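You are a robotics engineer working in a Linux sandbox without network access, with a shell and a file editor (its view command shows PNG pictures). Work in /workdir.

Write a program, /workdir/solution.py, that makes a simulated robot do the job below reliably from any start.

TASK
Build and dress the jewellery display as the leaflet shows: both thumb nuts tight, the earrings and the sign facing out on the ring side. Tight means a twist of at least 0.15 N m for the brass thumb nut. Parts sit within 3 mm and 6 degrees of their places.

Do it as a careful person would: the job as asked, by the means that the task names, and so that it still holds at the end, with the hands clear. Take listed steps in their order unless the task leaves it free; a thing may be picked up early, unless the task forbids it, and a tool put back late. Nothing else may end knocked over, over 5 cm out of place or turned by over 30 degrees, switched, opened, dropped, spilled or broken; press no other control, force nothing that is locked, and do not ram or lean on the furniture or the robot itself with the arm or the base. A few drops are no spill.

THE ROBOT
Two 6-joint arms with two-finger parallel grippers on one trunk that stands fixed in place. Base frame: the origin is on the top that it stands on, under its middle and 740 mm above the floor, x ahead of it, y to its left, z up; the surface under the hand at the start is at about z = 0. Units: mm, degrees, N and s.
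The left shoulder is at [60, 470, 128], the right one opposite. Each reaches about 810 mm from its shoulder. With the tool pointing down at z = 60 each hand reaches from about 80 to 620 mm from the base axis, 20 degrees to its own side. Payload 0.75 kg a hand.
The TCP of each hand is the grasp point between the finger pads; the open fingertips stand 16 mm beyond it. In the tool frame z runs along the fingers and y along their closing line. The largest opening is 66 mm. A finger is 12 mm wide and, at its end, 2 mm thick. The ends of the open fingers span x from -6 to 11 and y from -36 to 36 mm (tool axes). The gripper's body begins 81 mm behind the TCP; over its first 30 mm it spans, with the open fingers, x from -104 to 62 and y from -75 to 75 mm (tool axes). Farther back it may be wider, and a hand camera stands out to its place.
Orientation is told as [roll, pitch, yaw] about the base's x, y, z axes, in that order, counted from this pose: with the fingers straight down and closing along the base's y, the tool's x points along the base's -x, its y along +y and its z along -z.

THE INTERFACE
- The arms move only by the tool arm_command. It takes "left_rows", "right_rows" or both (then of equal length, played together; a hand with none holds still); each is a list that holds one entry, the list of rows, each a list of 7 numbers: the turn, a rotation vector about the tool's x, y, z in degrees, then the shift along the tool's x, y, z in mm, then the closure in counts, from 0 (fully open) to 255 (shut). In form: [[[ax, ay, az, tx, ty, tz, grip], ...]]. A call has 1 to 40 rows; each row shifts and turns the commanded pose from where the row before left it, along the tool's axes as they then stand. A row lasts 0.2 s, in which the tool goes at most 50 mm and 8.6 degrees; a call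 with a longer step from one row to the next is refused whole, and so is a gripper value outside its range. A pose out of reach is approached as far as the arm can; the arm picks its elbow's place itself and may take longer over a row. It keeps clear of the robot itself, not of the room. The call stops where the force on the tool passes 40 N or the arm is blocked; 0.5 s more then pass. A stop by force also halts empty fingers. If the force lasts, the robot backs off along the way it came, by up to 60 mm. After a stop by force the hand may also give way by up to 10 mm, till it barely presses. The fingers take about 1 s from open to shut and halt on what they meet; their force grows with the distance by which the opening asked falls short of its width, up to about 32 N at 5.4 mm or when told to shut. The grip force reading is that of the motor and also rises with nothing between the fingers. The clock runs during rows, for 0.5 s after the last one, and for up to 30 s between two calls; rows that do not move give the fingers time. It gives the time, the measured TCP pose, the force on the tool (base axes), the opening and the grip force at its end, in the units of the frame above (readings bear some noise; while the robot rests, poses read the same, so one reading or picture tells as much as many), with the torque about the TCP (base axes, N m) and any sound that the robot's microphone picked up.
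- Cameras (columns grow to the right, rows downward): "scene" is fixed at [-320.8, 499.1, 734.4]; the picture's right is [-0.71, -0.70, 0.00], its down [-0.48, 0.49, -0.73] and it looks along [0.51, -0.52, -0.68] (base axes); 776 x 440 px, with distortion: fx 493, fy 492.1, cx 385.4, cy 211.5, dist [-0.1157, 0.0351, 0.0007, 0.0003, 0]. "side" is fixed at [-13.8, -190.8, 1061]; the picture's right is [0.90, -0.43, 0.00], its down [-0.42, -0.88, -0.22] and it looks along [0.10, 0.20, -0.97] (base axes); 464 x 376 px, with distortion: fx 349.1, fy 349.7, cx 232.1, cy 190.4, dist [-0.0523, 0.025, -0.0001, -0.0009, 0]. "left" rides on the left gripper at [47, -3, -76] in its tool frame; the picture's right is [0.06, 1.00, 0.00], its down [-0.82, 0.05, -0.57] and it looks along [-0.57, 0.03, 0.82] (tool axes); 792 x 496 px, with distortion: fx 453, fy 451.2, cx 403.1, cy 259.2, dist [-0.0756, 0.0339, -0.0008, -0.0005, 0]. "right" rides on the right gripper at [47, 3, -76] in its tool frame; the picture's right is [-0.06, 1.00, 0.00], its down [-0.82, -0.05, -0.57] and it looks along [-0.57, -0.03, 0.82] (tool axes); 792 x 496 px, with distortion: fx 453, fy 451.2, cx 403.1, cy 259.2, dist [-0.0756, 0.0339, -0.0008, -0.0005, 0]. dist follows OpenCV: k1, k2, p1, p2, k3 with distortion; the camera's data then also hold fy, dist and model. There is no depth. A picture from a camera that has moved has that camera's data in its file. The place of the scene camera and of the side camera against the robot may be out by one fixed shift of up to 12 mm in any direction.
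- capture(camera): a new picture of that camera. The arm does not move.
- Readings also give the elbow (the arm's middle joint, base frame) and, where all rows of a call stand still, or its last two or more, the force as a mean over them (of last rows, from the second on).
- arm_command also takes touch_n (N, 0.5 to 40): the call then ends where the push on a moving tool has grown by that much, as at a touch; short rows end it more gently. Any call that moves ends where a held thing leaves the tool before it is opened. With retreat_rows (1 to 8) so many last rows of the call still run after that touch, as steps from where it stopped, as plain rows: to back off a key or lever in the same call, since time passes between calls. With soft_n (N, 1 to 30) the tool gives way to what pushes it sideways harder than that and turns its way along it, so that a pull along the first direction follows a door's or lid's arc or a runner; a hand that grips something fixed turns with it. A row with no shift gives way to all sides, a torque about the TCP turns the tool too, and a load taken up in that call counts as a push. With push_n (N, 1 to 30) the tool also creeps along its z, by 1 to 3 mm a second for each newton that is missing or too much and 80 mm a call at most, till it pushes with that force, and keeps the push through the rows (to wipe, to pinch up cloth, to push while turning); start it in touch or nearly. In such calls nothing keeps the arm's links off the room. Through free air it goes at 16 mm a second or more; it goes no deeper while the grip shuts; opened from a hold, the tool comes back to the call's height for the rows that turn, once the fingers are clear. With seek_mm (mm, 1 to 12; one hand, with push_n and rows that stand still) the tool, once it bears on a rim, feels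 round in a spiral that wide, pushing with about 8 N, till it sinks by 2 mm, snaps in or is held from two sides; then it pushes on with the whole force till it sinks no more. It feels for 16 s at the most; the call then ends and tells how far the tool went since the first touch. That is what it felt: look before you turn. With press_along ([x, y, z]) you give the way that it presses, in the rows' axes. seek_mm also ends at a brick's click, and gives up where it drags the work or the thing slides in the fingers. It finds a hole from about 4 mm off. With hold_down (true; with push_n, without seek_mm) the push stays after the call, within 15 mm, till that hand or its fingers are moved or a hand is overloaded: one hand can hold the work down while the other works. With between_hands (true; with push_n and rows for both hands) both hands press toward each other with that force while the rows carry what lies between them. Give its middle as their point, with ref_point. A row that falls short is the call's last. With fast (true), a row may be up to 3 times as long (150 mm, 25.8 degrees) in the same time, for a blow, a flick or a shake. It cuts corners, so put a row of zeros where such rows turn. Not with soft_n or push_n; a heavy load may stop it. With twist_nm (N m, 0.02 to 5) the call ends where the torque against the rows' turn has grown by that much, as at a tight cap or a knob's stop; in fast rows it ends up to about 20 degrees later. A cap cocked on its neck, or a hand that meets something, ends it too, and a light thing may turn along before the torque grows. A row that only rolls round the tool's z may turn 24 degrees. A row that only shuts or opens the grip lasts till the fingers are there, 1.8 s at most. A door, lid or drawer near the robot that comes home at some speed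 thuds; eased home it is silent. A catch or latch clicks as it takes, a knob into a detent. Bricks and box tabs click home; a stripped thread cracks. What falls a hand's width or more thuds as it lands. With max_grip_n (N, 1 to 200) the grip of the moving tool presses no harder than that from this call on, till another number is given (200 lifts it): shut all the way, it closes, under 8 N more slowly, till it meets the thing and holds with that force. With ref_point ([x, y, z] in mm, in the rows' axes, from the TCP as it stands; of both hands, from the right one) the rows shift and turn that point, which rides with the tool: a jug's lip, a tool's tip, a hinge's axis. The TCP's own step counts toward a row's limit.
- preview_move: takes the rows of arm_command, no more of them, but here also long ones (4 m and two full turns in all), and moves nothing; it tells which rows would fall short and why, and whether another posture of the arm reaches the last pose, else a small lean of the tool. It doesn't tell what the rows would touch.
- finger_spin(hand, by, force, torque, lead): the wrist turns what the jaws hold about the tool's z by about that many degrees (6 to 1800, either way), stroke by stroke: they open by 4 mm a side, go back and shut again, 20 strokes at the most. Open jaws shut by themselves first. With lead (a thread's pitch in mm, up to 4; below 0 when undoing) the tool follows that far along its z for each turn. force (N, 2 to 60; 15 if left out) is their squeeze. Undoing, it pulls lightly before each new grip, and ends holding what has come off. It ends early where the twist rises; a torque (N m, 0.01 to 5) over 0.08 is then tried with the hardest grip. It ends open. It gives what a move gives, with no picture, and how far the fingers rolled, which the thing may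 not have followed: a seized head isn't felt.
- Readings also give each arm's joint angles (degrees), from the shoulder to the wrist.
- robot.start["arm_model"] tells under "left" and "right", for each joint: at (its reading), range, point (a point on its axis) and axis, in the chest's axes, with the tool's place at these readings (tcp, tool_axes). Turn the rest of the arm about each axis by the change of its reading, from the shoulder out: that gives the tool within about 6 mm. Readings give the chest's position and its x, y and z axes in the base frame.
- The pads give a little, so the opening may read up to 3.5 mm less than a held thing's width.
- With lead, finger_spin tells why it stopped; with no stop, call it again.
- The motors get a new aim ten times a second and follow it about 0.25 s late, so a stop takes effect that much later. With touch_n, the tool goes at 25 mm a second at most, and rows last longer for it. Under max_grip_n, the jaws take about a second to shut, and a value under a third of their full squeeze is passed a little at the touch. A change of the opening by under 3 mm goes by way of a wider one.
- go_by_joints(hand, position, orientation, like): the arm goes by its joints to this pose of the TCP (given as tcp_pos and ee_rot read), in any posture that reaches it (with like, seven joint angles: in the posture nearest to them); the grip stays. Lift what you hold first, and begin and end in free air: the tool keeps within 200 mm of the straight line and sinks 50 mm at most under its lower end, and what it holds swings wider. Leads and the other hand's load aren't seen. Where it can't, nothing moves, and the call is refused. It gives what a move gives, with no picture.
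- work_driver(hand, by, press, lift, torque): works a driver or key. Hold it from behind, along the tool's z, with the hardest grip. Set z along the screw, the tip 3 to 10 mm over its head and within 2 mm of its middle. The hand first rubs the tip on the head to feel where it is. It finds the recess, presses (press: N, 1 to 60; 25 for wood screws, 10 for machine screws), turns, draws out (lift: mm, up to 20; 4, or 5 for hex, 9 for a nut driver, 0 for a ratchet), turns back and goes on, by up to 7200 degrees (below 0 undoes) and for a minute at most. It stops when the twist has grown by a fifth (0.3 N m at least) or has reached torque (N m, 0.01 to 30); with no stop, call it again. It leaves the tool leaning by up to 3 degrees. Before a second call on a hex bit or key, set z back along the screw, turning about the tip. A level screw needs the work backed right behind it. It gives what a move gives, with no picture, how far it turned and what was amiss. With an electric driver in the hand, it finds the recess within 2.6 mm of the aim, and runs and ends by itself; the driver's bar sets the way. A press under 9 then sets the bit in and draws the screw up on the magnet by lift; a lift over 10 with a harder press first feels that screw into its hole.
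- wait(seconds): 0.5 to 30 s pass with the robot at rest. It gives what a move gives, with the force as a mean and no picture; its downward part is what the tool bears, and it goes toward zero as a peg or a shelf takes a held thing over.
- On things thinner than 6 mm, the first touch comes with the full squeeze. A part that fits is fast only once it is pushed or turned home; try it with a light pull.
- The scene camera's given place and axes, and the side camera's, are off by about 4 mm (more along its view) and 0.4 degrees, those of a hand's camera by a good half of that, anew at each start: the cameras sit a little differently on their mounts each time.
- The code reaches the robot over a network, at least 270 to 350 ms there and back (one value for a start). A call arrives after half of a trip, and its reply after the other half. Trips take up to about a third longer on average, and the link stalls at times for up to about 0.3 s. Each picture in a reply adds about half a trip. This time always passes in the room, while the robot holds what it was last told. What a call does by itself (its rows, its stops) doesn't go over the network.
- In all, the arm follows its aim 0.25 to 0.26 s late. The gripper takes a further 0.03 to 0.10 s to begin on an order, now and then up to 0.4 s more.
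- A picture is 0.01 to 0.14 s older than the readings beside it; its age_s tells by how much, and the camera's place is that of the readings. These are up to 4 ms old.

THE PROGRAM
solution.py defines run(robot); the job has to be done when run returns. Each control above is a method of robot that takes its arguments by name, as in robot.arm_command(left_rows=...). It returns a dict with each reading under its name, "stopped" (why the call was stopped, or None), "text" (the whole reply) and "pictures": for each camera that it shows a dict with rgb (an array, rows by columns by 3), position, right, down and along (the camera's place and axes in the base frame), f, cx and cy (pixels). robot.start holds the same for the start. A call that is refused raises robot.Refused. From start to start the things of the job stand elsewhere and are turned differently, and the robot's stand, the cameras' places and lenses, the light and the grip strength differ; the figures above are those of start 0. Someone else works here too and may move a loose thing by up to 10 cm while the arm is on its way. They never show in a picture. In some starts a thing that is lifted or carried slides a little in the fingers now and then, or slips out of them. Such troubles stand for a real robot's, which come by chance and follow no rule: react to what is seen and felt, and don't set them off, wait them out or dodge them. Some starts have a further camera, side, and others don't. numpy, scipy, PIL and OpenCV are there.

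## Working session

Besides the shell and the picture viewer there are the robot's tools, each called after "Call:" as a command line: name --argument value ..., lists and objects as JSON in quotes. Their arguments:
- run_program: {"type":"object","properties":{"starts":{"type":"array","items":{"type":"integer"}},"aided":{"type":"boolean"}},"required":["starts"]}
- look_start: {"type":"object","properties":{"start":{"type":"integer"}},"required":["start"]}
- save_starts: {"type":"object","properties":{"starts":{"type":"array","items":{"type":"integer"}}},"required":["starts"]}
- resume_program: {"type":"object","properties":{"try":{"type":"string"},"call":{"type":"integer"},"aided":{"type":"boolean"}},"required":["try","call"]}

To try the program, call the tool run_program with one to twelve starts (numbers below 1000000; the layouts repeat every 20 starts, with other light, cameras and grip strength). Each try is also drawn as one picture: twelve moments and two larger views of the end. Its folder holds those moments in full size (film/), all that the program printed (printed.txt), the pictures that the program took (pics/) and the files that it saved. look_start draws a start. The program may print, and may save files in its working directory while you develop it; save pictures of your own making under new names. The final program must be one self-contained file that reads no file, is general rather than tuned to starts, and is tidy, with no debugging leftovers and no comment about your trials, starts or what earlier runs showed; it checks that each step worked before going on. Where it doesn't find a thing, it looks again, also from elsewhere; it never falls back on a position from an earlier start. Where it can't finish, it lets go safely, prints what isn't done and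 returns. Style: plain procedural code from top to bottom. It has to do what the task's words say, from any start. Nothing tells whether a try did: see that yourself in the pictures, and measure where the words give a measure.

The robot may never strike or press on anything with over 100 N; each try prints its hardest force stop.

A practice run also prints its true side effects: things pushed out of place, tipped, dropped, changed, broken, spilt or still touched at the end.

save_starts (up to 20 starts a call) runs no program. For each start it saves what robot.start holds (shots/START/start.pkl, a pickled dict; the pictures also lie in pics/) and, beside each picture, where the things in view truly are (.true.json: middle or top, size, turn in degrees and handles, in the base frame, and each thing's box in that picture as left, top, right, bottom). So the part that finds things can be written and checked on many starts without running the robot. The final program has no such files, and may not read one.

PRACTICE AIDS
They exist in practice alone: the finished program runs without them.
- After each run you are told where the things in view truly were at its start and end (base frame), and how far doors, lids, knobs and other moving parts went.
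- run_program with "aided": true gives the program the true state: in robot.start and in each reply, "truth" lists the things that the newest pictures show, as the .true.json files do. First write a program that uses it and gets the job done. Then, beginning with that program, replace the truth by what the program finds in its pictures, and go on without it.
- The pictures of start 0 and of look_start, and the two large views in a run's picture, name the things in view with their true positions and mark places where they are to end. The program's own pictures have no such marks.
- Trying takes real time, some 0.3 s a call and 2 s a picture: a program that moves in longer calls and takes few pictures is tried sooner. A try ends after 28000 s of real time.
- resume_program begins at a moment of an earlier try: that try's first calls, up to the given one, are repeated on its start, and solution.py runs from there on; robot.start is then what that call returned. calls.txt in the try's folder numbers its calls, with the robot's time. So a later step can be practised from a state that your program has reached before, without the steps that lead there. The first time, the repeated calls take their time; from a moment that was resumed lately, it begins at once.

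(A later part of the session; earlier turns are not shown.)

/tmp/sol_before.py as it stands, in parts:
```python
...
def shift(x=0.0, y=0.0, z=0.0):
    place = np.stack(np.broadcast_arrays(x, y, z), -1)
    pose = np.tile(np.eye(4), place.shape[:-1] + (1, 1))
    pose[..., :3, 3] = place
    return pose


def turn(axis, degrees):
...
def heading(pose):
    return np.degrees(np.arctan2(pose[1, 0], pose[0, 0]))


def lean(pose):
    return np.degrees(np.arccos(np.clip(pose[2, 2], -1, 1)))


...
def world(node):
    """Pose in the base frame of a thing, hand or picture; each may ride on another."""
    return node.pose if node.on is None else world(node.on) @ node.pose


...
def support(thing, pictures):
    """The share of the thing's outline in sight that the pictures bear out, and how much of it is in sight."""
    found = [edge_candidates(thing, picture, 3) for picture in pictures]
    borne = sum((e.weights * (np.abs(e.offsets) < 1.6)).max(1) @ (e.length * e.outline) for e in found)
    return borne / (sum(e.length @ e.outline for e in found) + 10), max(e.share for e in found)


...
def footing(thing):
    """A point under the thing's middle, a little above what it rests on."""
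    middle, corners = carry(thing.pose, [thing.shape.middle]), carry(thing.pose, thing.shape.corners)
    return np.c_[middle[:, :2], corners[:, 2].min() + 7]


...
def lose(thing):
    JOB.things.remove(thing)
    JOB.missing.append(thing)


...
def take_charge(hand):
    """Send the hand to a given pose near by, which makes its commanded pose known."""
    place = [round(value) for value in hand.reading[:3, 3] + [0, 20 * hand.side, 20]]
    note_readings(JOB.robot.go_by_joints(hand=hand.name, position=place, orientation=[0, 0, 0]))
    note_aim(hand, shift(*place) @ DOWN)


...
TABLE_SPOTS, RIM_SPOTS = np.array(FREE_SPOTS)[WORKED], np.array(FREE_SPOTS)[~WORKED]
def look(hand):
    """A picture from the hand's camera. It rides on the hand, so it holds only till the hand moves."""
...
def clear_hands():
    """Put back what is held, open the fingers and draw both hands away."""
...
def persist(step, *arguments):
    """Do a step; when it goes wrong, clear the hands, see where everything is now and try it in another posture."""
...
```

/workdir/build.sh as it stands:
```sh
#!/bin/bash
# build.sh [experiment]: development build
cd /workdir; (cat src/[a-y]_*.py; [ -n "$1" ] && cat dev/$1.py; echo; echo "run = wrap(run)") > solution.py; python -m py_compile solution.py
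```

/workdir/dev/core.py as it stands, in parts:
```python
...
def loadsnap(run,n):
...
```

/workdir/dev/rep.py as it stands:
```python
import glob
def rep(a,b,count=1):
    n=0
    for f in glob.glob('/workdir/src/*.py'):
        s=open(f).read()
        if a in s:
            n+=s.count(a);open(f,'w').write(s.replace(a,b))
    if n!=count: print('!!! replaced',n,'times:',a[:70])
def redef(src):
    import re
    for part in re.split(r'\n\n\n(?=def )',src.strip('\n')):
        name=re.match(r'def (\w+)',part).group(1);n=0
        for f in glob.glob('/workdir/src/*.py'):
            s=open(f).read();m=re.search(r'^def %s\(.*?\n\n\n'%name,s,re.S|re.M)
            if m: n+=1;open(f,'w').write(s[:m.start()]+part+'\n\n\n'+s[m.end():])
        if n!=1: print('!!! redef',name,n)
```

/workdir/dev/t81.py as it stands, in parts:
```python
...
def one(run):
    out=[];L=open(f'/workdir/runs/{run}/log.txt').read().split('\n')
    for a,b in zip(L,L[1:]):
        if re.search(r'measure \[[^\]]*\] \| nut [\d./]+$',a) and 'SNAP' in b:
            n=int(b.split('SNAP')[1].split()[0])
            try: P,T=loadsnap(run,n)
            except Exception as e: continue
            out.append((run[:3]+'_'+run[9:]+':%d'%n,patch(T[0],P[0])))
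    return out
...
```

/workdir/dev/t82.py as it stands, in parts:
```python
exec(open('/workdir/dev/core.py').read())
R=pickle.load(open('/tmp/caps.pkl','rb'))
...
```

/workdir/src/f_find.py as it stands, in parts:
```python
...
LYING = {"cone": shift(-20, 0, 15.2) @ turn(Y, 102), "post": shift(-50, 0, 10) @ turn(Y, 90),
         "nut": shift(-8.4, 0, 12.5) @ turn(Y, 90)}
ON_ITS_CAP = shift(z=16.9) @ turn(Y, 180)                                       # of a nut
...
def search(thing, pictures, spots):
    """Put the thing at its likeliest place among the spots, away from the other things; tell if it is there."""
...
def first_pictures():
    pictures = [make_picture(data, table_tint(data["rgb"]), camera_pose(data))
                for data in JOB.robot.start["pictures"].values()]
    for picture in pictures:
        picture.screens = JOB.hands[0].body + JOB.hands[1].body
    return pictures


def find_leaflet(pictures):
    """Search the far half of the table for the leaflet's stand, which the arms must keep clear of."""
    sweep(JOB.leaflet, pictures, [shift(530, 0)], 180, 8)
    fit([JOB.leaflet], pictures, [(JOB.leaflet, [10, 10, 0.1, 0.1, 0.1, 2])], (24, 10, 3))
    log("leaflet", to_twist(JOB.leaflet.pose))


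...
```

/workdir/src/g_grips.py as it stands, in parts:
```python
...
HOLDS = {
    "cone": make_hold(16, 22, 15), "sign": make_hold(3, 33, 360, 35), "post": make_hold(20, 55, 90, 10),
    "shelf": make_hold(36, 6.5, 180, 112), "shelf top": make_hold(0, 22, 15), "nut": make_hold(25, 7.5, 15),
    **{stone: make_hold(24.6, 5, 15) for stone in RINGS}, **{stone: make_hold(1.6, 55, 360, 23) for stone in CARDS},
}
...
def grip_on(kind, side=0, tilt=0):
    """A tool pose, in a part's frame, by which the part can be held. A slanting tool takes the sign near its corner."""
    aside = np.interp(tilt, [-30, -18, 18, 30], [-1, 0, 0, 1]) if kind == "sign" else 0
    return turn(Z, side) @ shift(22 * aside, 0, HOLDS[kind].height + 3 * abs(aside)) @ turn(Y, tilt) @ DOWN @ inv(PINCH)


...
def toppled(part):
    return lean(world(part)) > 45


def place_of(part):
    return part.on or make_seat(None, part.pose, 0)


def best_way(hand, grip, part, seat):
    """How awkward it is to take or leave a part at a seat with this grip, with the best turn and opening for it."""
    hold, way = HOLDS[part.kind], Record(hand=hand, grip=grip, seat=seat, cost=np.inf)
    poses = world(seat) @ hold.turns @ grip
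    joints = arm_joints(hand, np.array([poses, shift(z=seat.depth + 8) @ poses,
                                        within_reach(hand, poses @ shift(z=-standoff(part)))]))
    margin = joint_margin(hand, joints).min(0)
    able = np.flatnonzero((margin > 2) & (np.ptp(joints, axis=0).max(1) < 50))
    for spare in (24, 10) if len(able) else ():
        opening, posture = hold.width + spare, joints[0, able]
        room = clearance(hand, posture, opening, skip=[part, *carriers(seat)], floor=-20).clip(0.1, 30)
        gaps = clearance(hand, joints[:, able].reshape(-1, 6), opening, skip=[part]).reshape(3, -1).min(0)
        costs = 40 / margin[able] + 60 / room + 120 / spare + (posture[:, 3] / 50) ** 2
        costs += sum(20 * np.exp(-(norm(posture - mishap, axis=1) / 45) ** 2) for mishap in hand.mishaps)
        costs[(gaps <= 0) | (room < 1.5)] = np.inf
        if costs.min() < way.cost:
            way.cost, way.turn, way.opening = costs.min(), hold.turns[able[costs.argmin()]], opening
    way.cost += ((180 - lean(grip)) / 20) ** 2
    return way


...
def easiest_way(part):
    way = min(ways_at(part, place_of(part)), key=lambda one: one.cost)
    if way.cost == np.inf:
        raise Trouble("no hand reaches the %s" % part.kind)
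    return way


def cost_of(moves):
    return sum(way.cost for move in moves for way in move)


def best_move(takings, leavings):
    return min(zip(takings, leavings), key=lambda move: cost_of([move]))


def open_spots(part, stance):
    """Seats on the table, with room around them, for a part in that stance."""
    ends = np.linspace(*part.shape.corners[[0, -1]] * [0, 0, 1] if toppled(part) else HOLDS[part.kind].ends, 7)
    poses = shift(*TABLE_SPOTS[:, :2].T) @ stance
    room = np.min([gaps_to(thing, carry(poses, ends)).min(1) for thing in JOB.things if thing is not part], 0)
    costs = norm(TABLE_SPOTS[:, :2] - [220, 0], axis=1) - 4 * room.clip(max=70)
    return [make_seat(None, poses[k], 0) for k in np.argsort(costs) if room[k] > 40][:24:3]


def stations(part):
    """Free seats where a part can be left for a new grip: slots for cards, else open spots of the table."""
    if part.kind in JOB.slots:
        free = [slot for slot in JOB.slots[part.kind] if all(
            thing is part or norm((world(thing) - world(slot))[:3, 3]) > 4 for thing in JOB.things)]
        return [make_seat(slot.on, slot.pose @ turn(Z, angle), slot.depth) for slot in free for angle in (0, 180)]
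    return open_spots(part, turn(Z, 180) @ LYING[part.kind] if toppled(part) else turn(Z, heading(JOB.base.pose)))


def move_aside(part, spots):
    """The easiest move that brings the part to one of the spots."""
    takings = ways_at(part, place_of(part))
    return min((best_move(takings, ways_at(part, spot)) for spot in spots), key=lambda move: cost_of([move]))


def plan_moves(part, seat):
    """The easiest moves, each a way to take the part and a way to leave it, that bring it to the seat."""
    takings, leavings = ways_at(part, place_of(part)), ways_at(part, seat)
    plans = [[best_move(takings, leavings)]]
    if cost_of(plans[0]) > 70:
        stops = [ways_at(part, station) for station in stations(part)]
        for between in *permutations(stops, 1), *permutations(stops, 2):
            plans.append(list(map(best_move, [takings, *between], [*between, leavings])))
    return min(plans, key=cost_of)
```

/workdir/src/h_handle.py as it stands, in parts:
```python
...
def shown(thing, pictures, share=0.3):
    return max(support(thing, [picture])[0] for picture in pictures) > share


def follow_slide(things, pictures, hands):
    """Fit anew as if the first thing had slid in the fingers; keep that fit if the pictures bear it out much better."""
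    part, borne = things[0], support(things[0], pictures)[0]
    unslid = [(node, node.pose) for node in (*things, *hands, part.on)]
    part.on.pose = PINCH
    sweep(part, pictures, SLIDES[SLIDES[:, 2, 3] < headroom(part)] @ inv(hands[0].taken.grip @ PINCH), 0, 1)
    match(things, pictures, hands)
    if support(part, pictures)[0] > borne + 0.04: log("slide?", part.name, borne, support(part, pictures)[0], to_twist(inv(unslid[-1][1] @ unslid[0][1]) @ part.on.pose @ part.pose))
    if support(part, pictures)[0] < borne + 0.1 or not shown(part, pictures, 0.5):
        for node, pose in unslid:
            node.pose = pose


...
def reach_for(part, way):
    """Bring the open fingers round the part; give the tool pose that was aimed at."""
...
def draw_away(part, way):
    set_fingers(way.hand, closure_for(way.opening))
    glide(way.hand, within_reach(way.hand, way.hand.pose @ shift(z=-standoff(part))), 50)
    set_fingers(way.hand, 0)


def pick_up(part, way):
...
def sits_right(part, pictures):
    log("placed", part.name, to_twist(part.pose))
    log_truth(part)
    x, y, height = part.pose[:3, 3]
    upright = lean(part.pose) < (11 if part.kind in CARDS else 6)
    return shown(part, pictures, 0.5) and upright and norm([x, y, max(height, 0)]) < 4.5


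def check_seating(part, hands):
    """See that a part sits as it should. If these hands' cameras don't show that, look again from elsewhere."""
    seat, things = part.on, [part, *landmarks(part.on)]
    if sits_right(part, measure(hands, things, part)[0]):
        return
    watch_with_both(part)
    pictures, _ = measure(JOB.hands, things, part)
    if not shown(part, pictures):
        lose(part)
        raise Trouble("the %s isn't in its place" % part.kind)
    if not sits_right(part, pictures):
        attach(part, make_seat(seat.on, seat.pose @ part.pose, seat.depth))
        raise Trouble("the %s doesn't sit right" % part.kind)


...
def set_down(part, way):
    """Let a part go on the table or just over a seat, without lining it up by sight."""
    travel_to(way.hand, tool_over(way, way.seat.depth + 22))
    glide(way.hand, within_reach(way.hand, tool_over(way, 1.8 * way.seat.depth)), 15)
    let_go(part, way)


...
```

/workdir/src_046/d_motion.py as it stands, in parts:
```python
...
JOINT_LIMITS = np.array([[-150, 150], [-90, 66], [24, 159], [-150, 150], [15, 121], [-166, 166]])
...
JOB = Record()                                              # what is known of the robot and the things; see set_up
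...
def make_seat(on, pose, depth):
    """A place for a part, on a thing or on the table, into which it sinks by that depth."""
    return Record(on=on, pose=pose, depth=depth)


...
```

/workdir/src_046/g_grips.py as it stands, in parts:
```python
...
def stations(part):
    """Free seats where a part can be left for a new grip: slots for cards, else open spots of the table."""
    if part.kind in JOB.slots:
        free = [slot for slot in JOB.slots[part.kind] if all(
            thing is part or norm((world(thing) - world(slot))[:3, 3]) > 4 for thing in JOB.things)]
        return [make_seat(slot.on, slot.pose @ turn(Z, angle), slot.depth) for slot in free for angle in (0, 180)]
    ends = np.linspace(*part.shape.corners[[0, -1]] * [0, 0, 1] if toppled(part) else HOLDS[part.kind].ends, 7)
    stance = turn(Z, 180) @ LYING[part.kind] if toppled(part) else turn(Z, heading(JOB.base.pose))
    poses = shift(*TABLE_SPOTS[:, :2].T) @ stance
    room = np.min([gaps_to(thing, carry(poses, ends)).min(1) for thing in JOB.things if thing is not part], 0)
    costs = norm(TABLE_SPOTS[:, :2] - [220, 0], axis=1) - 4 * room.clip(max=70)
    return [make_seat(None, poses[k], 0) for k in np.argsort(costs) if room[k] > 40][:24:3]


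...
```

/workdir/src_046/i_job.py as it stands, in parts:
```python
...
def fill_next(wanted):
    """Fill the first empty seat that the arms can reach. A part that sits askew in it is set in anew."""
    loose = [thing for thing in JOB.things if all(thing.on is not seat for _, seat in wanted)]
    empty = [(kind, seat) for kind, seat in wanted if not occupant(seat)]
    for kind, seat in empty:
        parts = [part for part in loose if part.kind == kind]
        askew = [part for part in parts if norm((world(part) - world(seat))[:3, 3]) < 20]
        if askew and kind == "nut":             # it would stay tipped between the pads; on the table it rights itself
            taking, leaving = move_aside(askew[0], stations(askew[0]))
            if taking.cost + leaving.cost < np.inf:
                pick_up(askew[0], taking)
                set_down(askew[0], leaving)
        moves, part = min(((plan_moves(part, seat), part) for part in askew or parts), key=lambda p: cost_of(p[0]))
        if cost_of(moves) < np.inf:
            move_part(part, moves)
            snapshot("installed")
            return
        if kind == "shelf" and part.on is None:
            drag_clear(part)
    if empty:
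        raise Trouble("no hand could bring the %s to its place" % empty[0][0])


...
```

```bash
cd /workdir; cat > dev/t83.py <<'E'
exec(open('/workdir/dev/core.py').read())
import re
DEV.quiet=True
for run in ['046_start3016']:
    L=open(f'/workdir/runs/{run}/log.txt').read();n=int(re.search(r'placed shelf.*?SNAP (\d+) installed',L,re.S).group(1));loadsnap(run,n)
    nut=[t for t in JOB.things if t.kind=='nut'][0];nut.pose=shift(*nut.pose[:2,3])@ON_ITS_CAP
    print(run,nut.pose[:2,3],JOINT_LIMITS.tolist())
    def show(tag,seat,tilts):
        for hand in JOB.hands[:1]:
            print('%6s'%tag,' '.join('%4.0f'%best_way(hand,grip_on('nut',0,t),nut,seat).cost for t in tilts).replace('inf','  -'))
    T=np.arange(30,61,6);T=np.r_[T,T+90,-T,-T-90];print('      ',' '.join('%4d'%t for t in T))
    for at in (200,0),(230,220):
        print(at);show('up',make_seat(None,shift(*at),0),T);show('cap',make_seat(None,shift(*at)@ON_ITS_CAP,0),T)
        for h in range(0,360,30): show(h,make_seat(None,shift(*at)@turn(Z,h)@LYING['nut'],0),T)
E
python3 dev/t83.py; grep -n "def arm_balls" -A22 src/d_motion.py; grep -n "^[A-Z_]*BALLS" -A6 src/d_motion.py
```

```text
046_start3016 [ 439.36 -298.95] [[-150, 150], [-90, 66], [24, 159], [-150, 150], [15, 121], [-166, 166]]
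         30   36   42   48   54   60  120  126  132  138  144  150  -30  -36  -42  -48  -54  -60 -120 -126 -132 -138 -144 -150
(200, 0)
    up   13   15   18    -    -    -    -    -    -    -    -    -   12   13   15   20   22    -    -    -    -    -    -    -
   cap    -    -    -    -    -    -    -   54   57   58   62   65    -    -    -    -    -    -    -    -    -   61   63   66
     0    -    -    -    -    -    -    -    -    -    -    -    -    -    -    -    -    -    -   45   50    -    -    -    -
    30    -    -    -    -   21   20   50   55    -    -    -    -    -    -    -    -    -    -   45   54   59    -    -    -
    60    -    -   23   20   21   21   46   52    -    -    -    -    -    -    -    -    -   23   48   51    -    -    -    -
    90    -   23   30    -   28   21   51    -    -    -    -    -    -    -    -   40   34   21    -    -    -    -    -    -
   120    -   23   19   19   19   20    -    -    -    -    -    -    -    -    -   19   19   20    -    -    -    -    -    -
   150    -   25   18   16   17   18    -    -    -    -    -    -    -    -    -   21   22   22   52   78    -    -    -    -
   180    -    -    -    -   17   18    -    -    -    -    -    -    -    -    -    -    -    -    -    -    -    -    -    -
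   210    -    -    -   22   17   18    -    -    -    -    -    -    -    -    -    -   22   22   47   54    -    -    -    -
   240    -    -    -   21   19   21   50    -    -    -    -    -    -    -    -    -   19   19   48   53   58   66    -    -
   270    -    -    -    -    -    -   49   67   84    -    -    -    -    -    -    -    -   24   48   61   88   73   71    -
   300    -    -    -    -    -    -   47   52   57    -    -    -    -    -    -    -    -    -   47   52   57   62   71    -
   330    -    -    -    -   37   25   50   55   59    -    -    -    -    -    -    -    -    -   45   50   54   61   74    -
(230, 220)
    up   11   12   14    -    -    -    -    -    -    -    -    -   12   13   14   16   18    -    -    -    -    -    -    -
   cap    -    -    -    -    -    -    -   50   54   57   61   65    -    -    -    -    -    -    -    -    -   57   61   65
     0    -   14   15   16   17   18   48   55   60    -    -    -    -    -    -   15   16   17   47   51   57   65   84    -
    30    -   14   14   15   16   18   45   49   54    -    -    -    -    -    -   15   16   18   45   49   54   61   74    -
    60    -   14   15   16   17   19   45   49   55    -    -    -    -    -    -   16   17   19   45   49   53   58   71    -
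    90    -   25   18   18   19   20   46   52   61    -    -    -    -    -    -   18   19   20   46   50   54   72   84    -
   120    -    -    -    -   26   23    -    -    -    -    -    -    -    -    -    -   29   23   60    -    -    -    -    -
   150    -   37   32   30   26   24    -    -    -    -    -    -    -    -    -   30   30   28   47   50   60    -    -    -
   180    -   33   21   19   19   19   44   48   52    -    -    -    -    -    -   23   22   21   45   49   53   58   63    -
   210    -   32   18   16   16   18   45   48   53    -    -    -    -    -    -   16   17   18   45   49   53   57   62    -
   240    -   21   15   15   17   18   46   50   54    -    -    -    -    -    -   17   17   18   46   50   54   58   63    -
   270    -   35   28   16   17   19   47   51   56    -    -    -    -    -    -   24   20   19   47   51   56   61   74    -
   300    -    -    -    -    -   33   50   63    -    -    -    -    -    -    -    -    -    -   50   59    -    -    -    -
   330    -    -    -   20   18   20   54   61   67    -    -    -    -    -    -    -    -   21   51   58   68   75   85    -
146:def arm_balls(hand, joints, width):
147-    """Balls (centres for each posture, radii) that enclose the fingers, the gripper and the arm."""
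148-    balls = [(x, k * (width / 2 + y), 16 - back, 0.5) for k in (-1, 1) for back in (0.5, 6, 12, 19, 27, 36)
149-             for x in (8 + 0.2 * back, 3.5 - 0.08 * back, -1 - 0.36 * back) for y in (0.1 * back, 2 + 0.42 * back)]
150-    balls += [(x, k * (width / 2 + 15), z, 16) for k in (-1, 1) for x in (-18, 12) for z in (-38, -60)]
151-    balls += [(x, y, -88, 22) for x in (-16, 8) for y in (-62, -32, 0, 32, 62)]
152-    balls += [(49, 0, -85, 22), (-92, 0, -115, 38), (-55, 0, -118, 32), (0, 0, -125, 48), (0, 0, -165, 45)]
153-    groups = [np.array([(-59.5, 0, z, 45) for z in (0, -50)] + [(0, 0, 0, 45)], float),
154-              np.array([(0, 0, z, 40) for z in range(0, -300, -45)], float), np.array(balls)]
155-    centres = [carry(frame, group[:, :3]) for frame, group in zip(arm_frames(hand, joints), groups)]
156-    return np.concatenate(centres, -2), np.concatenate([group[:, 3] for group in groups])
157-
158-
159-def gaps_to(thing, points):
160-    """Distance of points from a thing, whose solids are taken as blocks, wedges or drums."""
161-    local, gaps = carry(inv(world(thing)), points), []
162-    for (low, high), planes in zip(thing.shape.boxes, thing.shape.hulls):
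163-        offset, half = np.abs(local - (low + high) / 2), (high - low) / 2
164-        if len(planes) > 30 and np.isclose(half[0], half[1]):
165-            offset, half = np.stack([norm(offset[..., :2], axis=-1), offset[..., 2]], -1), half[1:]
166-        gaps.append(norm((offset - half).clip(min=0), axis=-1) + (offset - half).max(-1).clip(max=0))
167-        if len(planes) == 5:
168-            gaps[-1] = np.maximum(gaps[-1], (local @ planes[:, :3].T + planes[:, 3]).max(-1))
```

```bash
cd /workdir; cat > /tmp/e3.py <<'E'
exec(open('/workdir/dev/rep.py').read())
redef('''
def ways_at(part, seat, tilts=None):
    tilts = tilts or (range(30, 103, 6) if toppled(part) else range(-48, 49, 3 if part.kind == "sign" else 6))
    return [best_way(hand, grip_on(part.kind, side, tilt), part, seat)
            for hand, side, tilt in product(JOB.hands, HOLDS[part.kind].sides, tilts)]
''')
rep('''    """Seats on the table, with room around them, for a part in that stance."""''','''    """Seats on the table with room around them for a part in that stance; the handiest come first."""''')
rep('if room[k] > 40][:24:3]','if room[k] > 40]')
rep('''    return open_spots(part, turn(Z, 180) @ LYING[part.kind] if toppled(part) else turn(Z, heading(JOB.base.pose)))
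''','''    stance = turn(Z, 180) @ LYING[part.kind] if toppled(part) else turn(Z, heading(JOB.base.pose))
    return open_spots(part, stance)[:24:3]
''')
rep('''    return min(plans, key=cost_of)

''','''    return min(plans, key=cost_of)


def plan_righting(nut):
    """The easiest moves that stand a nut on the table, hole down. So near the table, each can give it a quarter turn."""
    lying = turn(Z, JOB.random.uniform(0, 360, len(TABLE_SPOTS))) @ LYING["nut"]
    goals = open_spots(nut, np.eye(4))[:120:15]
    seats = [place_of(nut), *goals, *open_spots(nut, lying)[:120:5], *open_spots(nut, ON_ITS_CAP)[:9:3]]
    ways = [ways_at(nut, seat, range(-180, 180, 6)) for seat in seats]
    costs, previous = dijkstra([[cost_of([best_move(takings, leavings)]) for leavings in ways] for takings in ways],
                               indices=0, return_predecessors=True)
    moves, stop = [], 1 + costs[1:1 + len(goals)].argmin()
    while previous[stop] >= 0:
        moves.insert(0, best_move(ways[previous[stop]], ways[stop]))
        stop = previous[stop]
    log("righting", [(a.hand.name, round(a.cost), round(b.cost), round(180 - lean(a.grip)), round(lean(b.seat.pose)), b.seat.pose[:2, 3].round().tolist()) for a, b in moves].__repr__())
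    return moves

''')
rep('''    poses = world(seat) @ hold.turns @ grip
''','''    poses = world(seat) @ hold.turns @ grip
    if poses[:, 2, 2].min() > -0.4:
        return way
''')
rep('''        if askew and kind == "nut":             # it would stay tipped between the pads; on the table it rights itself
            taking, leaving = move_aside(askew[0], stations(askew[0]))
            if taking.cost + leaving.cost < np.inf:
                pick_up(askew[0], taking)
                set_down(askew[0], leaving)
''','''        for nut in [part for part in parts if kind == "nut" and (part in askew or toppled(part))]:
            for taking, leaving in plan_righting(nut):
                pick_up(nut, taking)
                set_down(nut, leaving)
''')
rep('''    return shown(part, pictures, 0.5) and upright and norm([x, y, max(height, 0)]) < 4.5
''','''    belied = any(borne < 0.2 and share > 0.6 for borne, share in (support(part, [one]) for one in pictures))
    return shown(part, pictures, 0.5) and not belied and upright and norm([x, y, max(height, 0)]) < 4.5
''')
E
python3 /tmp/e3.py; cat > dev/t83.py <<'E'
exec(open('/workdir/dev/core.py').read())
import re
from multiprocessing import Pool
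def one(run):
    L=open(f'/workdir/runs/{run}/log.txt').read();n=int(re.search(r'placed shelf.*?SNAP (\d+) installed',L,re.S).group(1));loadsnap(run,n)
    nut=[t for t in JOB.things if t.kind=='nut'][0];k=int(run[-2:])
    nut.pose=shift(*nut.pose[:2,3])@(ON_ITS_CAP if k%2==0 else turn(Z,k*77)@LYING['nut'])
    t0=time.time();plan_righting(nut);print(run,nut.pose[:2,3],lean(nut.pose),time.time()-t0,flush=True)
Pool(2).map(one,sorted(os.path.basename(r) for r in glob.glob('/workdir/runs/046*')))
E
OMP_NUM_THREADS=1 OPENBLAS_NUM_THREADS=1 python3 dev/t83.py
python3 - <<'E'
import glob,re,collections
for f in glob.glob('/workdir/runs/0[34]*/log.txt'):
    last=None;L=open(f).readlines()
    for i,l in enumerate(L):
        if ' measure [' in l: last=l
        if ' placed ' in l:
            v=[tuple(map(float,re.search(r'([\d.]+)/([\d.]+)',s).groups())) for s in last.split('|')[1:]]
            if min([a for a,b in v if b>.6]+[1])<.25 and max(a for a,b in v)>.5: print(f[14:27],l.split()[:5],v,[x[x.find('TRUTH'):].strip()[6:] for x in L[i+1:i+3] if 'TRUTH' in x])
E
```

```text
   0.0 c0 p0 righting [('left', 50, 49, 126, 90, [197.0, 142.0]), ('left', 16, 12, 36, 0, [250.0, 175.0])]
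046_start3012 [437.44 191.38] 180.0 37.79616451263428
   0.0 c0 p0 righting [('right', 50, 50, 126, 90, [43.0, -204.0]), ('right', 15, 13, 36, 0, [100.0, 150.0])]
046_start3014 [ 492.62 -272.65] 180.0 39.76948428153992
   0.0 c0 p0 righting [('right', 28, 20, 66, 90, [144.0, -106.0]), ('left', 14, 12, 36, 0, [250.0, 150.0])]
046_start3013 [ 154.18 -315.43] 90.0 38.08941721916199
   0.0 c0 p0 righting [('left', 14, 12, 36, 0, [100.0, 150.0])]
046_start3015 [301.08 204.88] 90.0 39.65137314796448
   0.0 c0 p0 righting [('right', 50, 50, 126, 90, [107.0, 95.0]), ('left', 19, 12, 36, 0, [50.0, 150.0])]
046_start3016 [ 439.36 -298.95] 180.0 40.544849157333374
   0.0 c0 p0 righting [('right', 50, 50, 126, 90, [158.0, -149.0]), ('right', 14, 12, 36, 0, [50.0, -125.0])]
046_start3018 [ 399.52 -172.91] 180.0 41.419353008270264
   0.0 c0 p0 righting [('right', 18, 14, 42, 0, [175.0, -125.0])]
046_start3017 [ 433.32 -280.64] 90.0 42.67295265197754
   0.0 c0 p0 righting [('right', 34, 26, 84, 90, [172.0, 8.0]), ('right', 16, 12, 36, 0, [125.0, -175.0])]
046_start3019 [448.94 -61.53] 90.0 46.49677801132202
   0.0 c0 p0 righting [('right', 58, 49, 126, 90, [58.0, -151.0]), ('right', 16, 16, 48, 0, [75.0, -75.0])]
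046_start3020 [  14.85 -294.33] 180.0 40.11080312728882
   0.0 c0 p0 righting [('right', 60, 53, 132, 90, [8.0, -176.0]), ('right', 14, 12, 36, 0, [100.0, -175.0])]
046_start3022 [ 200.3  -387.12] 180.0 40.381316900253296
   0.0 c0 p0 righting [('right', 19, 14, 42, 0, [225.0, -175.0])]
046_start3021 [ 531.86 -244.46] 90.0 39.32677912712097
   0.0 c0 p0 righting [('right', 17, 15, 42, 0, [125.0, -150.0])]
046_start3023 [ 462.56 -287.17] 90.0 40.6632866859436
039_start2071 ['1563.2', 'c735', 'p216', 'placed', 'turquoise'] [(0.24, 0.8), (0.8, 0.8)] ["turquoise earring card [-55.49  32.47 144.  ] 0.00 {'tilt': 1}"]
039_start2071 ['1696.8', 'c800', 'p237', 'placed', 'lapis'] [(0.22, 0.81), (0.67, 0.8)] ["lapis earring card [ 56.34  32.53 144.  ] 0.00 {'tilt': 0}"]
040_start2049 ['450.5', 'c192', 'p77', 'placed', 'jade'] [(0.18, 1.0), (0.83, 0.44)] ["jade ring [-101.43  -33.78   36.  ] 22.00 {'tilt': 0}"]
040_start2091 ['1754.8', 'c822', 'p249', 'placed', 'lapis'] [(0.24, 0.83), (0.58, 0.82)] ["lapis earring card [ 56.34  32.53 144.  ] 0.00 {'tilt': 2}"]
039_start2051 ['1713.9', 'c812', 'p227', 'placed', 'lapis'] [(0.2, 0.74), (0.72, 0.79)] ["lapis earring card [ 56.6   33.49 144.  ] 0.00 {'tilt': 0}"]
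044_start3001 ['859.1', 'c404', 'p167', 'placed', 'nut'] [(0.09, 1.0), (0.58, 1.0)] ["brass thumb nut [-121.   49.  129.] -67.00 {'tilt': 0}"]
044_start3001 ['869.5', 'c408', 'p169', 'placed', 'nut'] [(0.03, 1.0), (0.56, 1.0)] ["brass thumb nut [-121.   49.  129.] -67.00 {'tilt': 0}"]
```

```bash
cd /workdir; cat > /tmp/e4.py <<'E'
exec(open('/workdir/dev/rep.py').read())
rep('''    belied = any(borne < 0.2 and share > 0.6 for borne, share in (support(part, [one]) for one in pictures))
    return shown(part, pictures, 0.5) and not belied and upright and norm([x, y, max(height, 0)]) < 4.5
''','''    return shown(part, pictures, 0.5) and not belied(part, pictures) and upright and norm([x, y, max(height, 0)]) < 4.5
''')
rep('''def follow_slide(''','''def belied(thing, pictures):
    """Whether one of the pictures has a free view of the thing's place and shows nothing like it there."""
    return any(borne < 0.15 and share > 0.6 for borne, share in (support(thing, [picture]) for picture in pictures))


def follow_slide(''')
rep('''    if not shown(part, pictures):
        lose(part)''','''    if not shown(part, pictures) or part.kind == "nut" and belied(part, pictures):
        lose(part)''')
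E
python3 /tmp/e4.py; cat > dev/x22.py <<'E'
def xp_truth(tag):
    look(JOB.hands[0]) if 0 else None
    log("XP", tag, [(t["centre"], t["tilt"]) for t in DEV.truth if "nut" in t["name"]].__repr__(), [(footing(t)[0].round().tolist(), round(lean(t.pose))) for t in JOB.things if t.kind == "nut" and t.on is None].__repr__())
_sight_grip = sight_grip
def sight_grip(hand, part, grip):
    try: return _sight_grip(hand, part, grip)
    finally: xp_truth("sight")
def xp_step(done):
    nuts = [t for t in JOB.things if t.kind == "nut" and t.name not in done]
    for nut in nuts:
        if toppled(nut):
            for taking, leaving in plan_righting(nut):
                pick_up(nut, taking)
                set_down(nut, leaving)
    for nut in nuts:
        way = easiest_way(nut)
        reach_for(nut, way)
        xp_truth("FINAL")
        draw_away(nut, way)
        done.append(nut.name)
def build(undone):
    for hand in JOB.hands:
        take_charge(hand)
    find_leaflet(first_pictures())
    JOB.things.append(JOB.leaflet)
    persist(calibrate, JOB.base)
    JOB.things.append(JOB.base)
    persist(take_stock)
    nuts = [t for t in JOB.things if t.kind == "nut"]
    for k, nut in enumerate(nuts):
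        nut.pose = nut.pose @ ON_ITS_CAP
        try:
            for taking, leaving in plan_righting(nut):
                pick_up(nut, taking)
                last = k == 1 and lean(leaving.seat.pose) < 100
                if last: leaving.seat.depth = 6
                set_down(nut, leaving)
                if last: break
        except Trouble as t:
            log("XP setup trouble", t); clear_hands()
    for nut in nuts:
        if nut in JOB.things: lose(nut)
    log("XP dropped")
    JOB.troubles = 9
    persist(take_stock)
    persist(xp_step, [])
    undone[:] = ["clearing the hands"]
E
./build.sh x22
```

```text
(no output)
```

Call:
run_program --starts '[3024,3025,3026,3027,3028,3030]' --aided true

```text
start 3024: the program ran to its end; ended at 963 s after 344 calls; force stops 0; side effects: none; picture: runs/048_start3024/film.png
truly, at the start (base frame, mm): display base middle [387.0, -59.0, 13.0], turned -90.0 degrees; square post middle [499.0, 187.0, 60.0], turned -94.0 degrees; square post middle [390.0, -288.0, 60.0], turned -104.0 degrees; slotted shelf middle [220.0, -98.0, 8.0], turned 90.0 degrees; ring cone middle [486.0, 64.0, 27.0], turned -112.0 degrees; jade ring middle [213.0, 86.0, 5.0], turned 18.0 degrees; ring cone middle [368.0, 374.0, 27.0], turned -165.0 degrees; amber ring middle [132.0, 268.0, 5.0], turned 20.0 degrees; ring cone middle [147.0, -6.0, 27.0], turned 30.0 degrees; amethyst ring middle [433.0, 191.0, 5.0], turned -79.0 degrees; turquoise earring card middle [241.0, -374.0, 41.0], turned -105.0 degrees; carnelian earring card middle [331.0, -309.0, 41.0], turned -105.0 degrees; lapis earring card middle [263.0, -291.0, 41.0], turned -105.0 degrees; small sign middle [308.0, -391.0, 31.0], turned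 -105.0 degrees; brass thumb nut middle [429.0, 137.0, 8.0], turned 9.0 degrees; brass thumb nut middle [286.0, -144.0, 8.0], turned 128.0 degrees
truly, at the end (base frame, mm): display base middle [387.0, -59.0, 13.0], turned -90.0 degrees; square post middle [499.0, 187.0, 60.0], turned -94.0 degrees; square post middle [390.0, -288.0, 60.0], turned -104.0 degrees; slotted shelf middle [220.0, -98.0, 8.0], turned 90.0 degrees; ring cone middle [486.0, 64.0, 27.0], turned -112.0 degrees; jade ring middle [213.0, 86.0, 5.0], turned 18.0 degrees; ring cone middle [368.0, 374.0, 27.0], turned -165.0 degrees; amber ring middle [132.0, 268.0, 5.0], turned 20.0 degrees; ring cone middle [147.0, -6.0, 27.0], turned 30.0 degrees; amethyst ring middle [433.0, 191.0, 5.0], turned -79.0 degrees; turquoise earring card middle [241.0, -374.0, 41.0], turned -105.0 degrees; carnelian earring card middle [331.0, -309.0, 41.0], turned -105.0 degrees; lapis earring card middle [263.0, -291.0, 41.0], turned -105.0 degrees; small sign middle [308.0, -391.0, 31.0], turned -105.0 degrees; brass thumb nut middle [194.0, 208.0, 13.0], turned -45.0 degrees; brass thumb nut middle [51.0, 159.0, 13.0], turned 74.0 degrees
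Trying again: the fingers didn't close on the nut as they should
Trying again: the nut isn't where it was expected
Trying again: the nut isn't where it was expected
Giving up: the nut isn't where it was expected
Not done: cones, rings, sign, posts, shelf, nuts, tightening the nuts, earring cards, straightening the cards

start 3025: the program ran to its end; ended at 688 s after 242 calls; force stops 0; side effects: none; picture: runs/048_start3025/film.png
truly, at the start (base frame, mm): display base middle [380.0, 30.0, 13.0], turned -97.0 degrees; square post middle [446.0, 247.0, 60.0], turned -120.0 degrees; square post middle [418.0, -159.0, 60.0], turned -94.0 degrees; slotted shelf middle [240.0, 20.0, 8.0], turned -86.0 degrees; ring cone middle [175.0, 229.0, 27.0], turned -163.0 degrees; jade ring middle [375.0, 229.0, 5.0], turned -46.0 degrees; ring cone middle [442.0, 325.0, 27.0], turned -27.0 degrees; amber ring middle [288.0, 323.0, 5.0], turned 14.0 degrees; ring cone middle [253.0, 192.0, 27.0], turned -8.0 degrees; amethyst ring middle [265.0, 243.0, 5.0], turned 121.0 degrees; turquoise earring card middle [299.0, -377.0, 41.0], turned -85.0 degrees; carnelian earring card middle [362.0, -287.0, 41.0], turned -85.0 degrees; lapis earring card middle [292.0, -293.0, 41.0], turned -85.0 degrees; small sign middle [368.0, -371.0, 31.0], turned -85.0 degrees; brass thumb nut middle [150.0, 25.0, 8.0], turned -126.0 degrees; brass thumb nut middle [549.0, -249.0, 8.0], turned -108.0 degrees
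truly, at the end (base frame, mm): display base middle [380.0, 30.0, 13.0], turned -97.0 degrees; square post middle [446.0, 247.0, 60.0], turned -120.0 degrees; square post middle [418.0, -159.0, 60.0], turned -94.0 degrees; slotted shelf middle [240.0, 20.0, 8.0], turned -86.0 degrees; ring cone middle [175.0, 229.0, 27.0], turned -163.0 degrees; jade ring middle [375.0, 229.0, 5.0], turned -46.0 degrees; ring cone middle [442.0, 325.0, 27.0], turned -27.0 degrees; amber ring middle [288.0, 323.0, 5.0], turned 14.0 degrees; ring cone middle [253.0, 192.0, 27.0], turned -8.0 degrees; amethyst ring middle [265.0, 243.0, 5.0], turned 121.0 degrees; turquoise earring card middle [299.0, -377.0, 41.0], turned -85.0 degrees; carnelian earring card middle [362.0, -287.0, 41.0], turned -85.0 degrees; lapis earring card middle [292.0, -293.0, 41.0], turned -85.0 degrees; small sign middle [368.0, -371.0, 31.0], turned -85.0 degrees; brass thumb nut middle [223.0, -219.0, 8.0], turned 111.0 degrees; brass thumb nut middle [71.0, -64.0, 13.0], turned 78.0 degrees
Trying again: the nut isn't where it was expected
The display is built and dressed.

start 3026: the program ran to its end; ended at 1029 s after 373 calls; force stops 0; side effects: none; picture: runs/048_start3026/film.png
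truly, at the start (base frame, mm): display base middle [415.0, 10.0, 13.0], turned -90.0 degrees; square post middle [423.0, 235.0, 60.0], turned -99.0 degrees; square post middle [458.0, -241.0, 60.0], turned -64.0 degrees; slotted shelf middle [268.0, -32.0, 8.0], turned 92.0 degrees; ring cone middle [129.0, 220.0, 27.0], turned 116.0 degrees; jade ring middle [291.0, 145.0, 5.0], turned 113.0 degrees; ring cone middle [494.0, 315.0, 27.0], turned -100.0 degrees; amber ring middle [475.0, 240.0, 5.0], turned 6.0 degrees; ring cone middle [341.0, 187.0, 27.0], turned 179.0 degrees; amethyst ring middle [308.0, 232.0, 5.0], turned 120.0 degrees; turquoise earring card middle [261.0, -302.0, 41.0], turned -92.0 degrees; carnelian earring card middle [335.0, -221.0, 41.0], turned -92.0 degrees; lapis earring card middle [265.0, -218.0, 41.0], turned -92.0 degrees; small sign middle [330.0, -305.0, 31.0], turned -92.0 degrees; brass thumb nut middle [317.0, 303.0, 8.0], turned -96.0 degrees; brass thumb nut middle [404.0, -307.0, 8.0], turned 101.0 degrees
truly, at the end (base frame, mm): display base middle [415.0, 10.0, 13.0], turned -90.0 degrees; square post middle [423.0, 235.0, 60.0], turned -99.0 degrees; square post middle [458.0, -241.0, 60.0], turned -64.0 degrees; slotted shelf middle [268.0, -32.0, 8.0], turned 92.0 degrees; ring cone middle [129.0, 220.0, 27.0], turned 116.0 degrees; jade ring middle [291.0, 145.0, 5.0], turned 113.0 degrees; ring cone middle [494.0, 315.0, 27.0], turned -100.0 degrees; amber ring middle [475.0, 240.0, 5.0], turned 6.0 degrees; ring cone middle [341.0, 187.0, 27.0], turned 179.0 degrees; amethyst ring middle [308.0, 232.0, 5.0], turned 120.0 degrees; turquoise earring card middle [261.0, -302.0, 41.0], turned -92.0 degrees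; carnelian earring card middle [335.0, -221.0, 41.0], turned -92.0 degrees; lapis earring card middle [265.0, -218.0, 41.0], turned -92.0 degrees; small sign middle [330.0, -305.0, 31.0], turned -92.0 degrees; brass thumb nut middle [59.0, 143.0, 8.0], turned -148.0 degrees; brass thumb nut middle [210.0, -179.0, 8.0], turned 21.0 degrees
Trying again: the nut isn't where it was expected
Trying again: the nut isn't where it was expected
Trying again: the fingers didn't close on the nut as they should
Giving up: the fingers didn't close on the nut as they should
Not done: cones, rings, sign, posts, shelf, nuts, tightening the nuts, earring cards, straightening the cards

start 3027: the program ran to its end; ended at 759 s after 264 calls; force stops 0; side effects: none; picture: runs/048_start3027/film.png
truly, at the start (base frame, mm): display base middle [392.0, 23.0, 13.0], turned -95.0 degrees; square post middle [392.0, 261.0, 60.0], turned -84.0 degrees; square post middle [449.0, -217.0, 60.0], turned -70.0 degrees; slotted shelf middle [186.0, 69.0, 8.0], turned -104.0 degrees; ring cone middle [279.0, 452.0, 27.0], turned -156.0 degrees; jade ring middle [333.0, 232.0, 5.0], turned 0.0 degrees; ring cone middle [288.0, 190.0, 27.0], turned -92.0 degrees; amber ring middle [61.0, 185.0, 5.0], turned 53.0 degrees; ring cone middle [227.0, 273.0, 27.0], turned -96.0 degrees; amethyst ring middle [136.0, 259.0, 5.0], turned 42.0 degrees; turquoise earring card middle [257.0, -333.0, 41.0], turned -88.0 degrees; carnelian earring card middle [323.0, -246.0, 41.0], turned -88.0 degrees; lapis earring card middle [253.0, -249.0, 41.0], turned -88.0 degrees; small sign middle [326.0, -331.0, 31.0], turned -88.0 degrees; brass thumb nut middle [400.0, 198.0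, 8.0], turned -121.0 degrees; brass thumb nut middle [387.0, -268.0, 8.0], turned 74.0 degrees
truly, at the end (base frame, mm): display base middle [392.0, 23.0, 13.0], turned -95.0 degrees; square post middle [392.0, 261.0, 60.0], turned -84.0 degrees; square post middle [449.0, -217.0, 60.0], turned -70.0 degrees; slotted shelf middle [186.0, 69.0, 8.0], turned -104.0 degrees; ring cone middle [279.0, 452.0, 27.0], turned -156.0 degrees; jade ring middle [333.0, 232.0, 5.0], turned 0.0 degrees; ring cone middle [288.0, 190.0, 27.0], turned -92.0 degrees; amber ring middle [61.0, 185.0, 5.0], turned 53.0 degrees; ring cone middle [227.0, 273.0, 27.0], turned -96.0 degrees; amethyst ring middle [136.0, 259.0, 5.0], turned 42.0 degrees; turquoise earring card middle [257.0, -333.0, 41.0], turned -88.0 degrees; carnelian earring card middle [323.0, -246.0, 41.0], turned -88.0 degrees; lapis earring card middle [253.0, -249.0, 41.0], turned -88.0 degrees; small sign middle [326.0, -331.0, 31.0], turned -88.0 degrees; brass thumb nut middle [296.0, 299.0, 13.0], turned -29.0 degrees; brass thumb nut middle [77.0, -230.0, 8.0], turned 175.0 degrees
Trying again: the nut has fallen the wrong way up
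The display is built and dressed.

start 3028: the program ran to its end; ended at 976 s after 333 calls; force stops 0; side effects: none; picture: runs/048_start3028/film.png
truly, at the start (base frame, mm): display base middle [354.0, -11.0, 13.0], turned -86.0 degrees; square post middle [448.0, 220.0, 60.0], turned -100.0 degrees; square post middle [436.0, -194.0, 60.0], turned -59.0 degrees; slotted shelf middle [239.0, -24.0, 8.0], turned 90.0 degrees; ring cone middle [151.0, 192.0, 27.0], turned 39.0 degrees; jade ring middle [178.0, -10.0, 5.0], turned 9.0 degrees; ring cone middle [313.0, 238.0, 27.0], turned -35.0 degrees; amber ring middle [513.0, 310.0, 5.0], turned -65.0 degrees; ring cone middle [427.0, 168.0, 27.0], turned 28.0 degrees; amethyst ring middle [221.0, 279.0, 5.0], turned 168.0 degrees; turquoise earring card middle [271.0, -329.0, 41.0], turned -61.0 degrees; carnelian earring card middle [291.0, -221.0, 41.0], turned -61.0 degrees; lapis earring card middle [230.0, -255.0, 41.0], turned -61.0 degrees; small sign middle [332.0, -295.0, 31.0], turned -61.0 degrees; brass thumb nut middle [134.0, 57.0, 8.0], turned 88.0 degrees; brass thumb nut middle [459.0, 51.0, 8.0], turned -139.0 degrees
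truly, at the end (base frame, mm): display base middle [354.0, -11.0, 13.0], turned -86.0 degrees; square post middle [448.0, 220.0, 60.0], turned -100.0 degrees; square post middle [436.0, -194.0, 60.0], turned -59.0 degrees; slotted shelf middle [239.0, -24.0, 8.0], turned 90.0 degrees; ring cone middle [151.0, 192.0, 27.0], turned 39.0 degrees; jade ring middle [178.0, -10.0, 5.0], turned 9.0 degrees; ring cone middle [313.0, 238.0, 27.0], turned -35.0 degrees; amber ring middle [513.0, 310.0, 5.0], turned -65.0 degrees; ring cone middle [427.0, 168.0, 27.0], turned 28.0 degrees; amethyst ring middle [221.0, 279.0, 5.0], turned 168.0 degrees; turquoise earring card middle [271.0, -329.0, 41.0], turned -61.0 degrees; carnelian earring card middle [291.0, -221.0, 41.0], turned -61.0 degrees; lapis earring card middle [230.0, -255.0, 41.0], turned -61.0 degrees; small sign middle [332.0, -295.0, 31.0], turned -61.0 degrees; brass thumb nut middle [48.0, 345.0, 13.0], turned 167.0 degrees; brass thumb nut middle [-1.0, -173.0, 12.0], turned 100.0 degrees
Trying again: the nut isn't where it was expected
Trying again: out of reach
Trying again: out of reach
Giving up: out of reach
Not done: cones, rings, sign, posts, shelf, nuts, tightening the nuts, earring cards, straightening the cards

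start 3030: the program ran to its end; ended at 989 s after 352 calls; force stops 0; side effects: none; picture: runs/048_start3030/film.png
truly, at the start (base frame, mm): display base middle [439.0, -47.0, 13.0], turned -93.0 degrees; square post middle [447.0, 185.0, 60.0], turned -77.0 degrees; square post middle [363.0, -223.0, 60.0], turned -54.0 degrees; slotted shelf middle [160.0, -140.0, 8.0], turned -109.0 degrees; ring cone middle [210.0, 195.0, 27.0], turned -133.0 degrees; jade ring middle [261.0, 163.0, 5.0], turned -54.0 degrees; ring cone middle [341.0, 256.0, 27.0], turned 3.0 degrees; amber ring middle [395.0, 203.0, 5.0], turned 31.0 degrees; ring cone middle [334.0, 106.0, 27.0], turned -107.0 degrees; amethyst ring middle [218.0, 84.0, 5.0], turned -179.0 degrees; turquoise earring card middle [320.0, -455.0, 41.0], turned -76.0 degrees; carnelian earring card middle [366.0, -355.0, 41.0], turned -76.0 degrees; lapis earring card middle [298.0, -373.0, 41.0], turned -76.0 degrees; small sign middle [387.0, -438.0, 31.0], turned -76.0 degrees; brass thumb nut middle [438.0, 332.0, 8.0], turned 153.0 degrees; brass thumb nut middle [300.0, -248.0, 8.0], turned -87.0 degrees
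truly, at the end (base frame, mm): display base middle [439.0, -47.0, 13.0], turned -93.0 degrees; square post middle [447.0, 185.0, 60.0], turned -77.0 degrees; square post middle [363.0, -223.0, 60.0], turned -54.0 degrees; slotted shelf middle [160.0, -140.0, 8.0], turned -109.0 degrees; ring cone middle [210.0, 195.0, 27.0], turned -133.0 degrees; jade ring middle [261.0, 163.0, 5.0], turned -54.0 degrees; ring cone middle [341.0, 256.0, 27.0], turned 3.0 degrees; amber ring middle [395.0, 203.0, 5.0], turned 31.0 degrees; ring cone middle [334.0, 106.0, 27.0], turned -107.0 degrees; amethyst ring middle [218.0, 84.0, 5.0], turned -179.0 degrees; turquoise earring card middle [320.0, -455.0, 41.0], turned -76.0 degrees; carnelian earring card middle [366.0, -355.0, 41.0], turned -76.0 degrees; lapis earring card middle [298.0, -373.0, 41.0], turned -76.0 degrees; small sign middle [387.0, -438.0, 31.0], turned -76.0 degrees; brass thumb nut middle [43.0, 101.0, 12.0], turned 88.0 degrees; brass thumb nut middle [282.0, 35.0, 13.0], turned -153.0 degrees
Trying again: the nut isn't where it was expected
Trying again: the nut isn't where it was expected
Trying again: the nut isn't where it was expected
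Giving up: the nut isn't where it was expected
Not done: cones, rings, sign, posts, shelf, nuts, tightening the nuts, earring cards, straightening the cards
```

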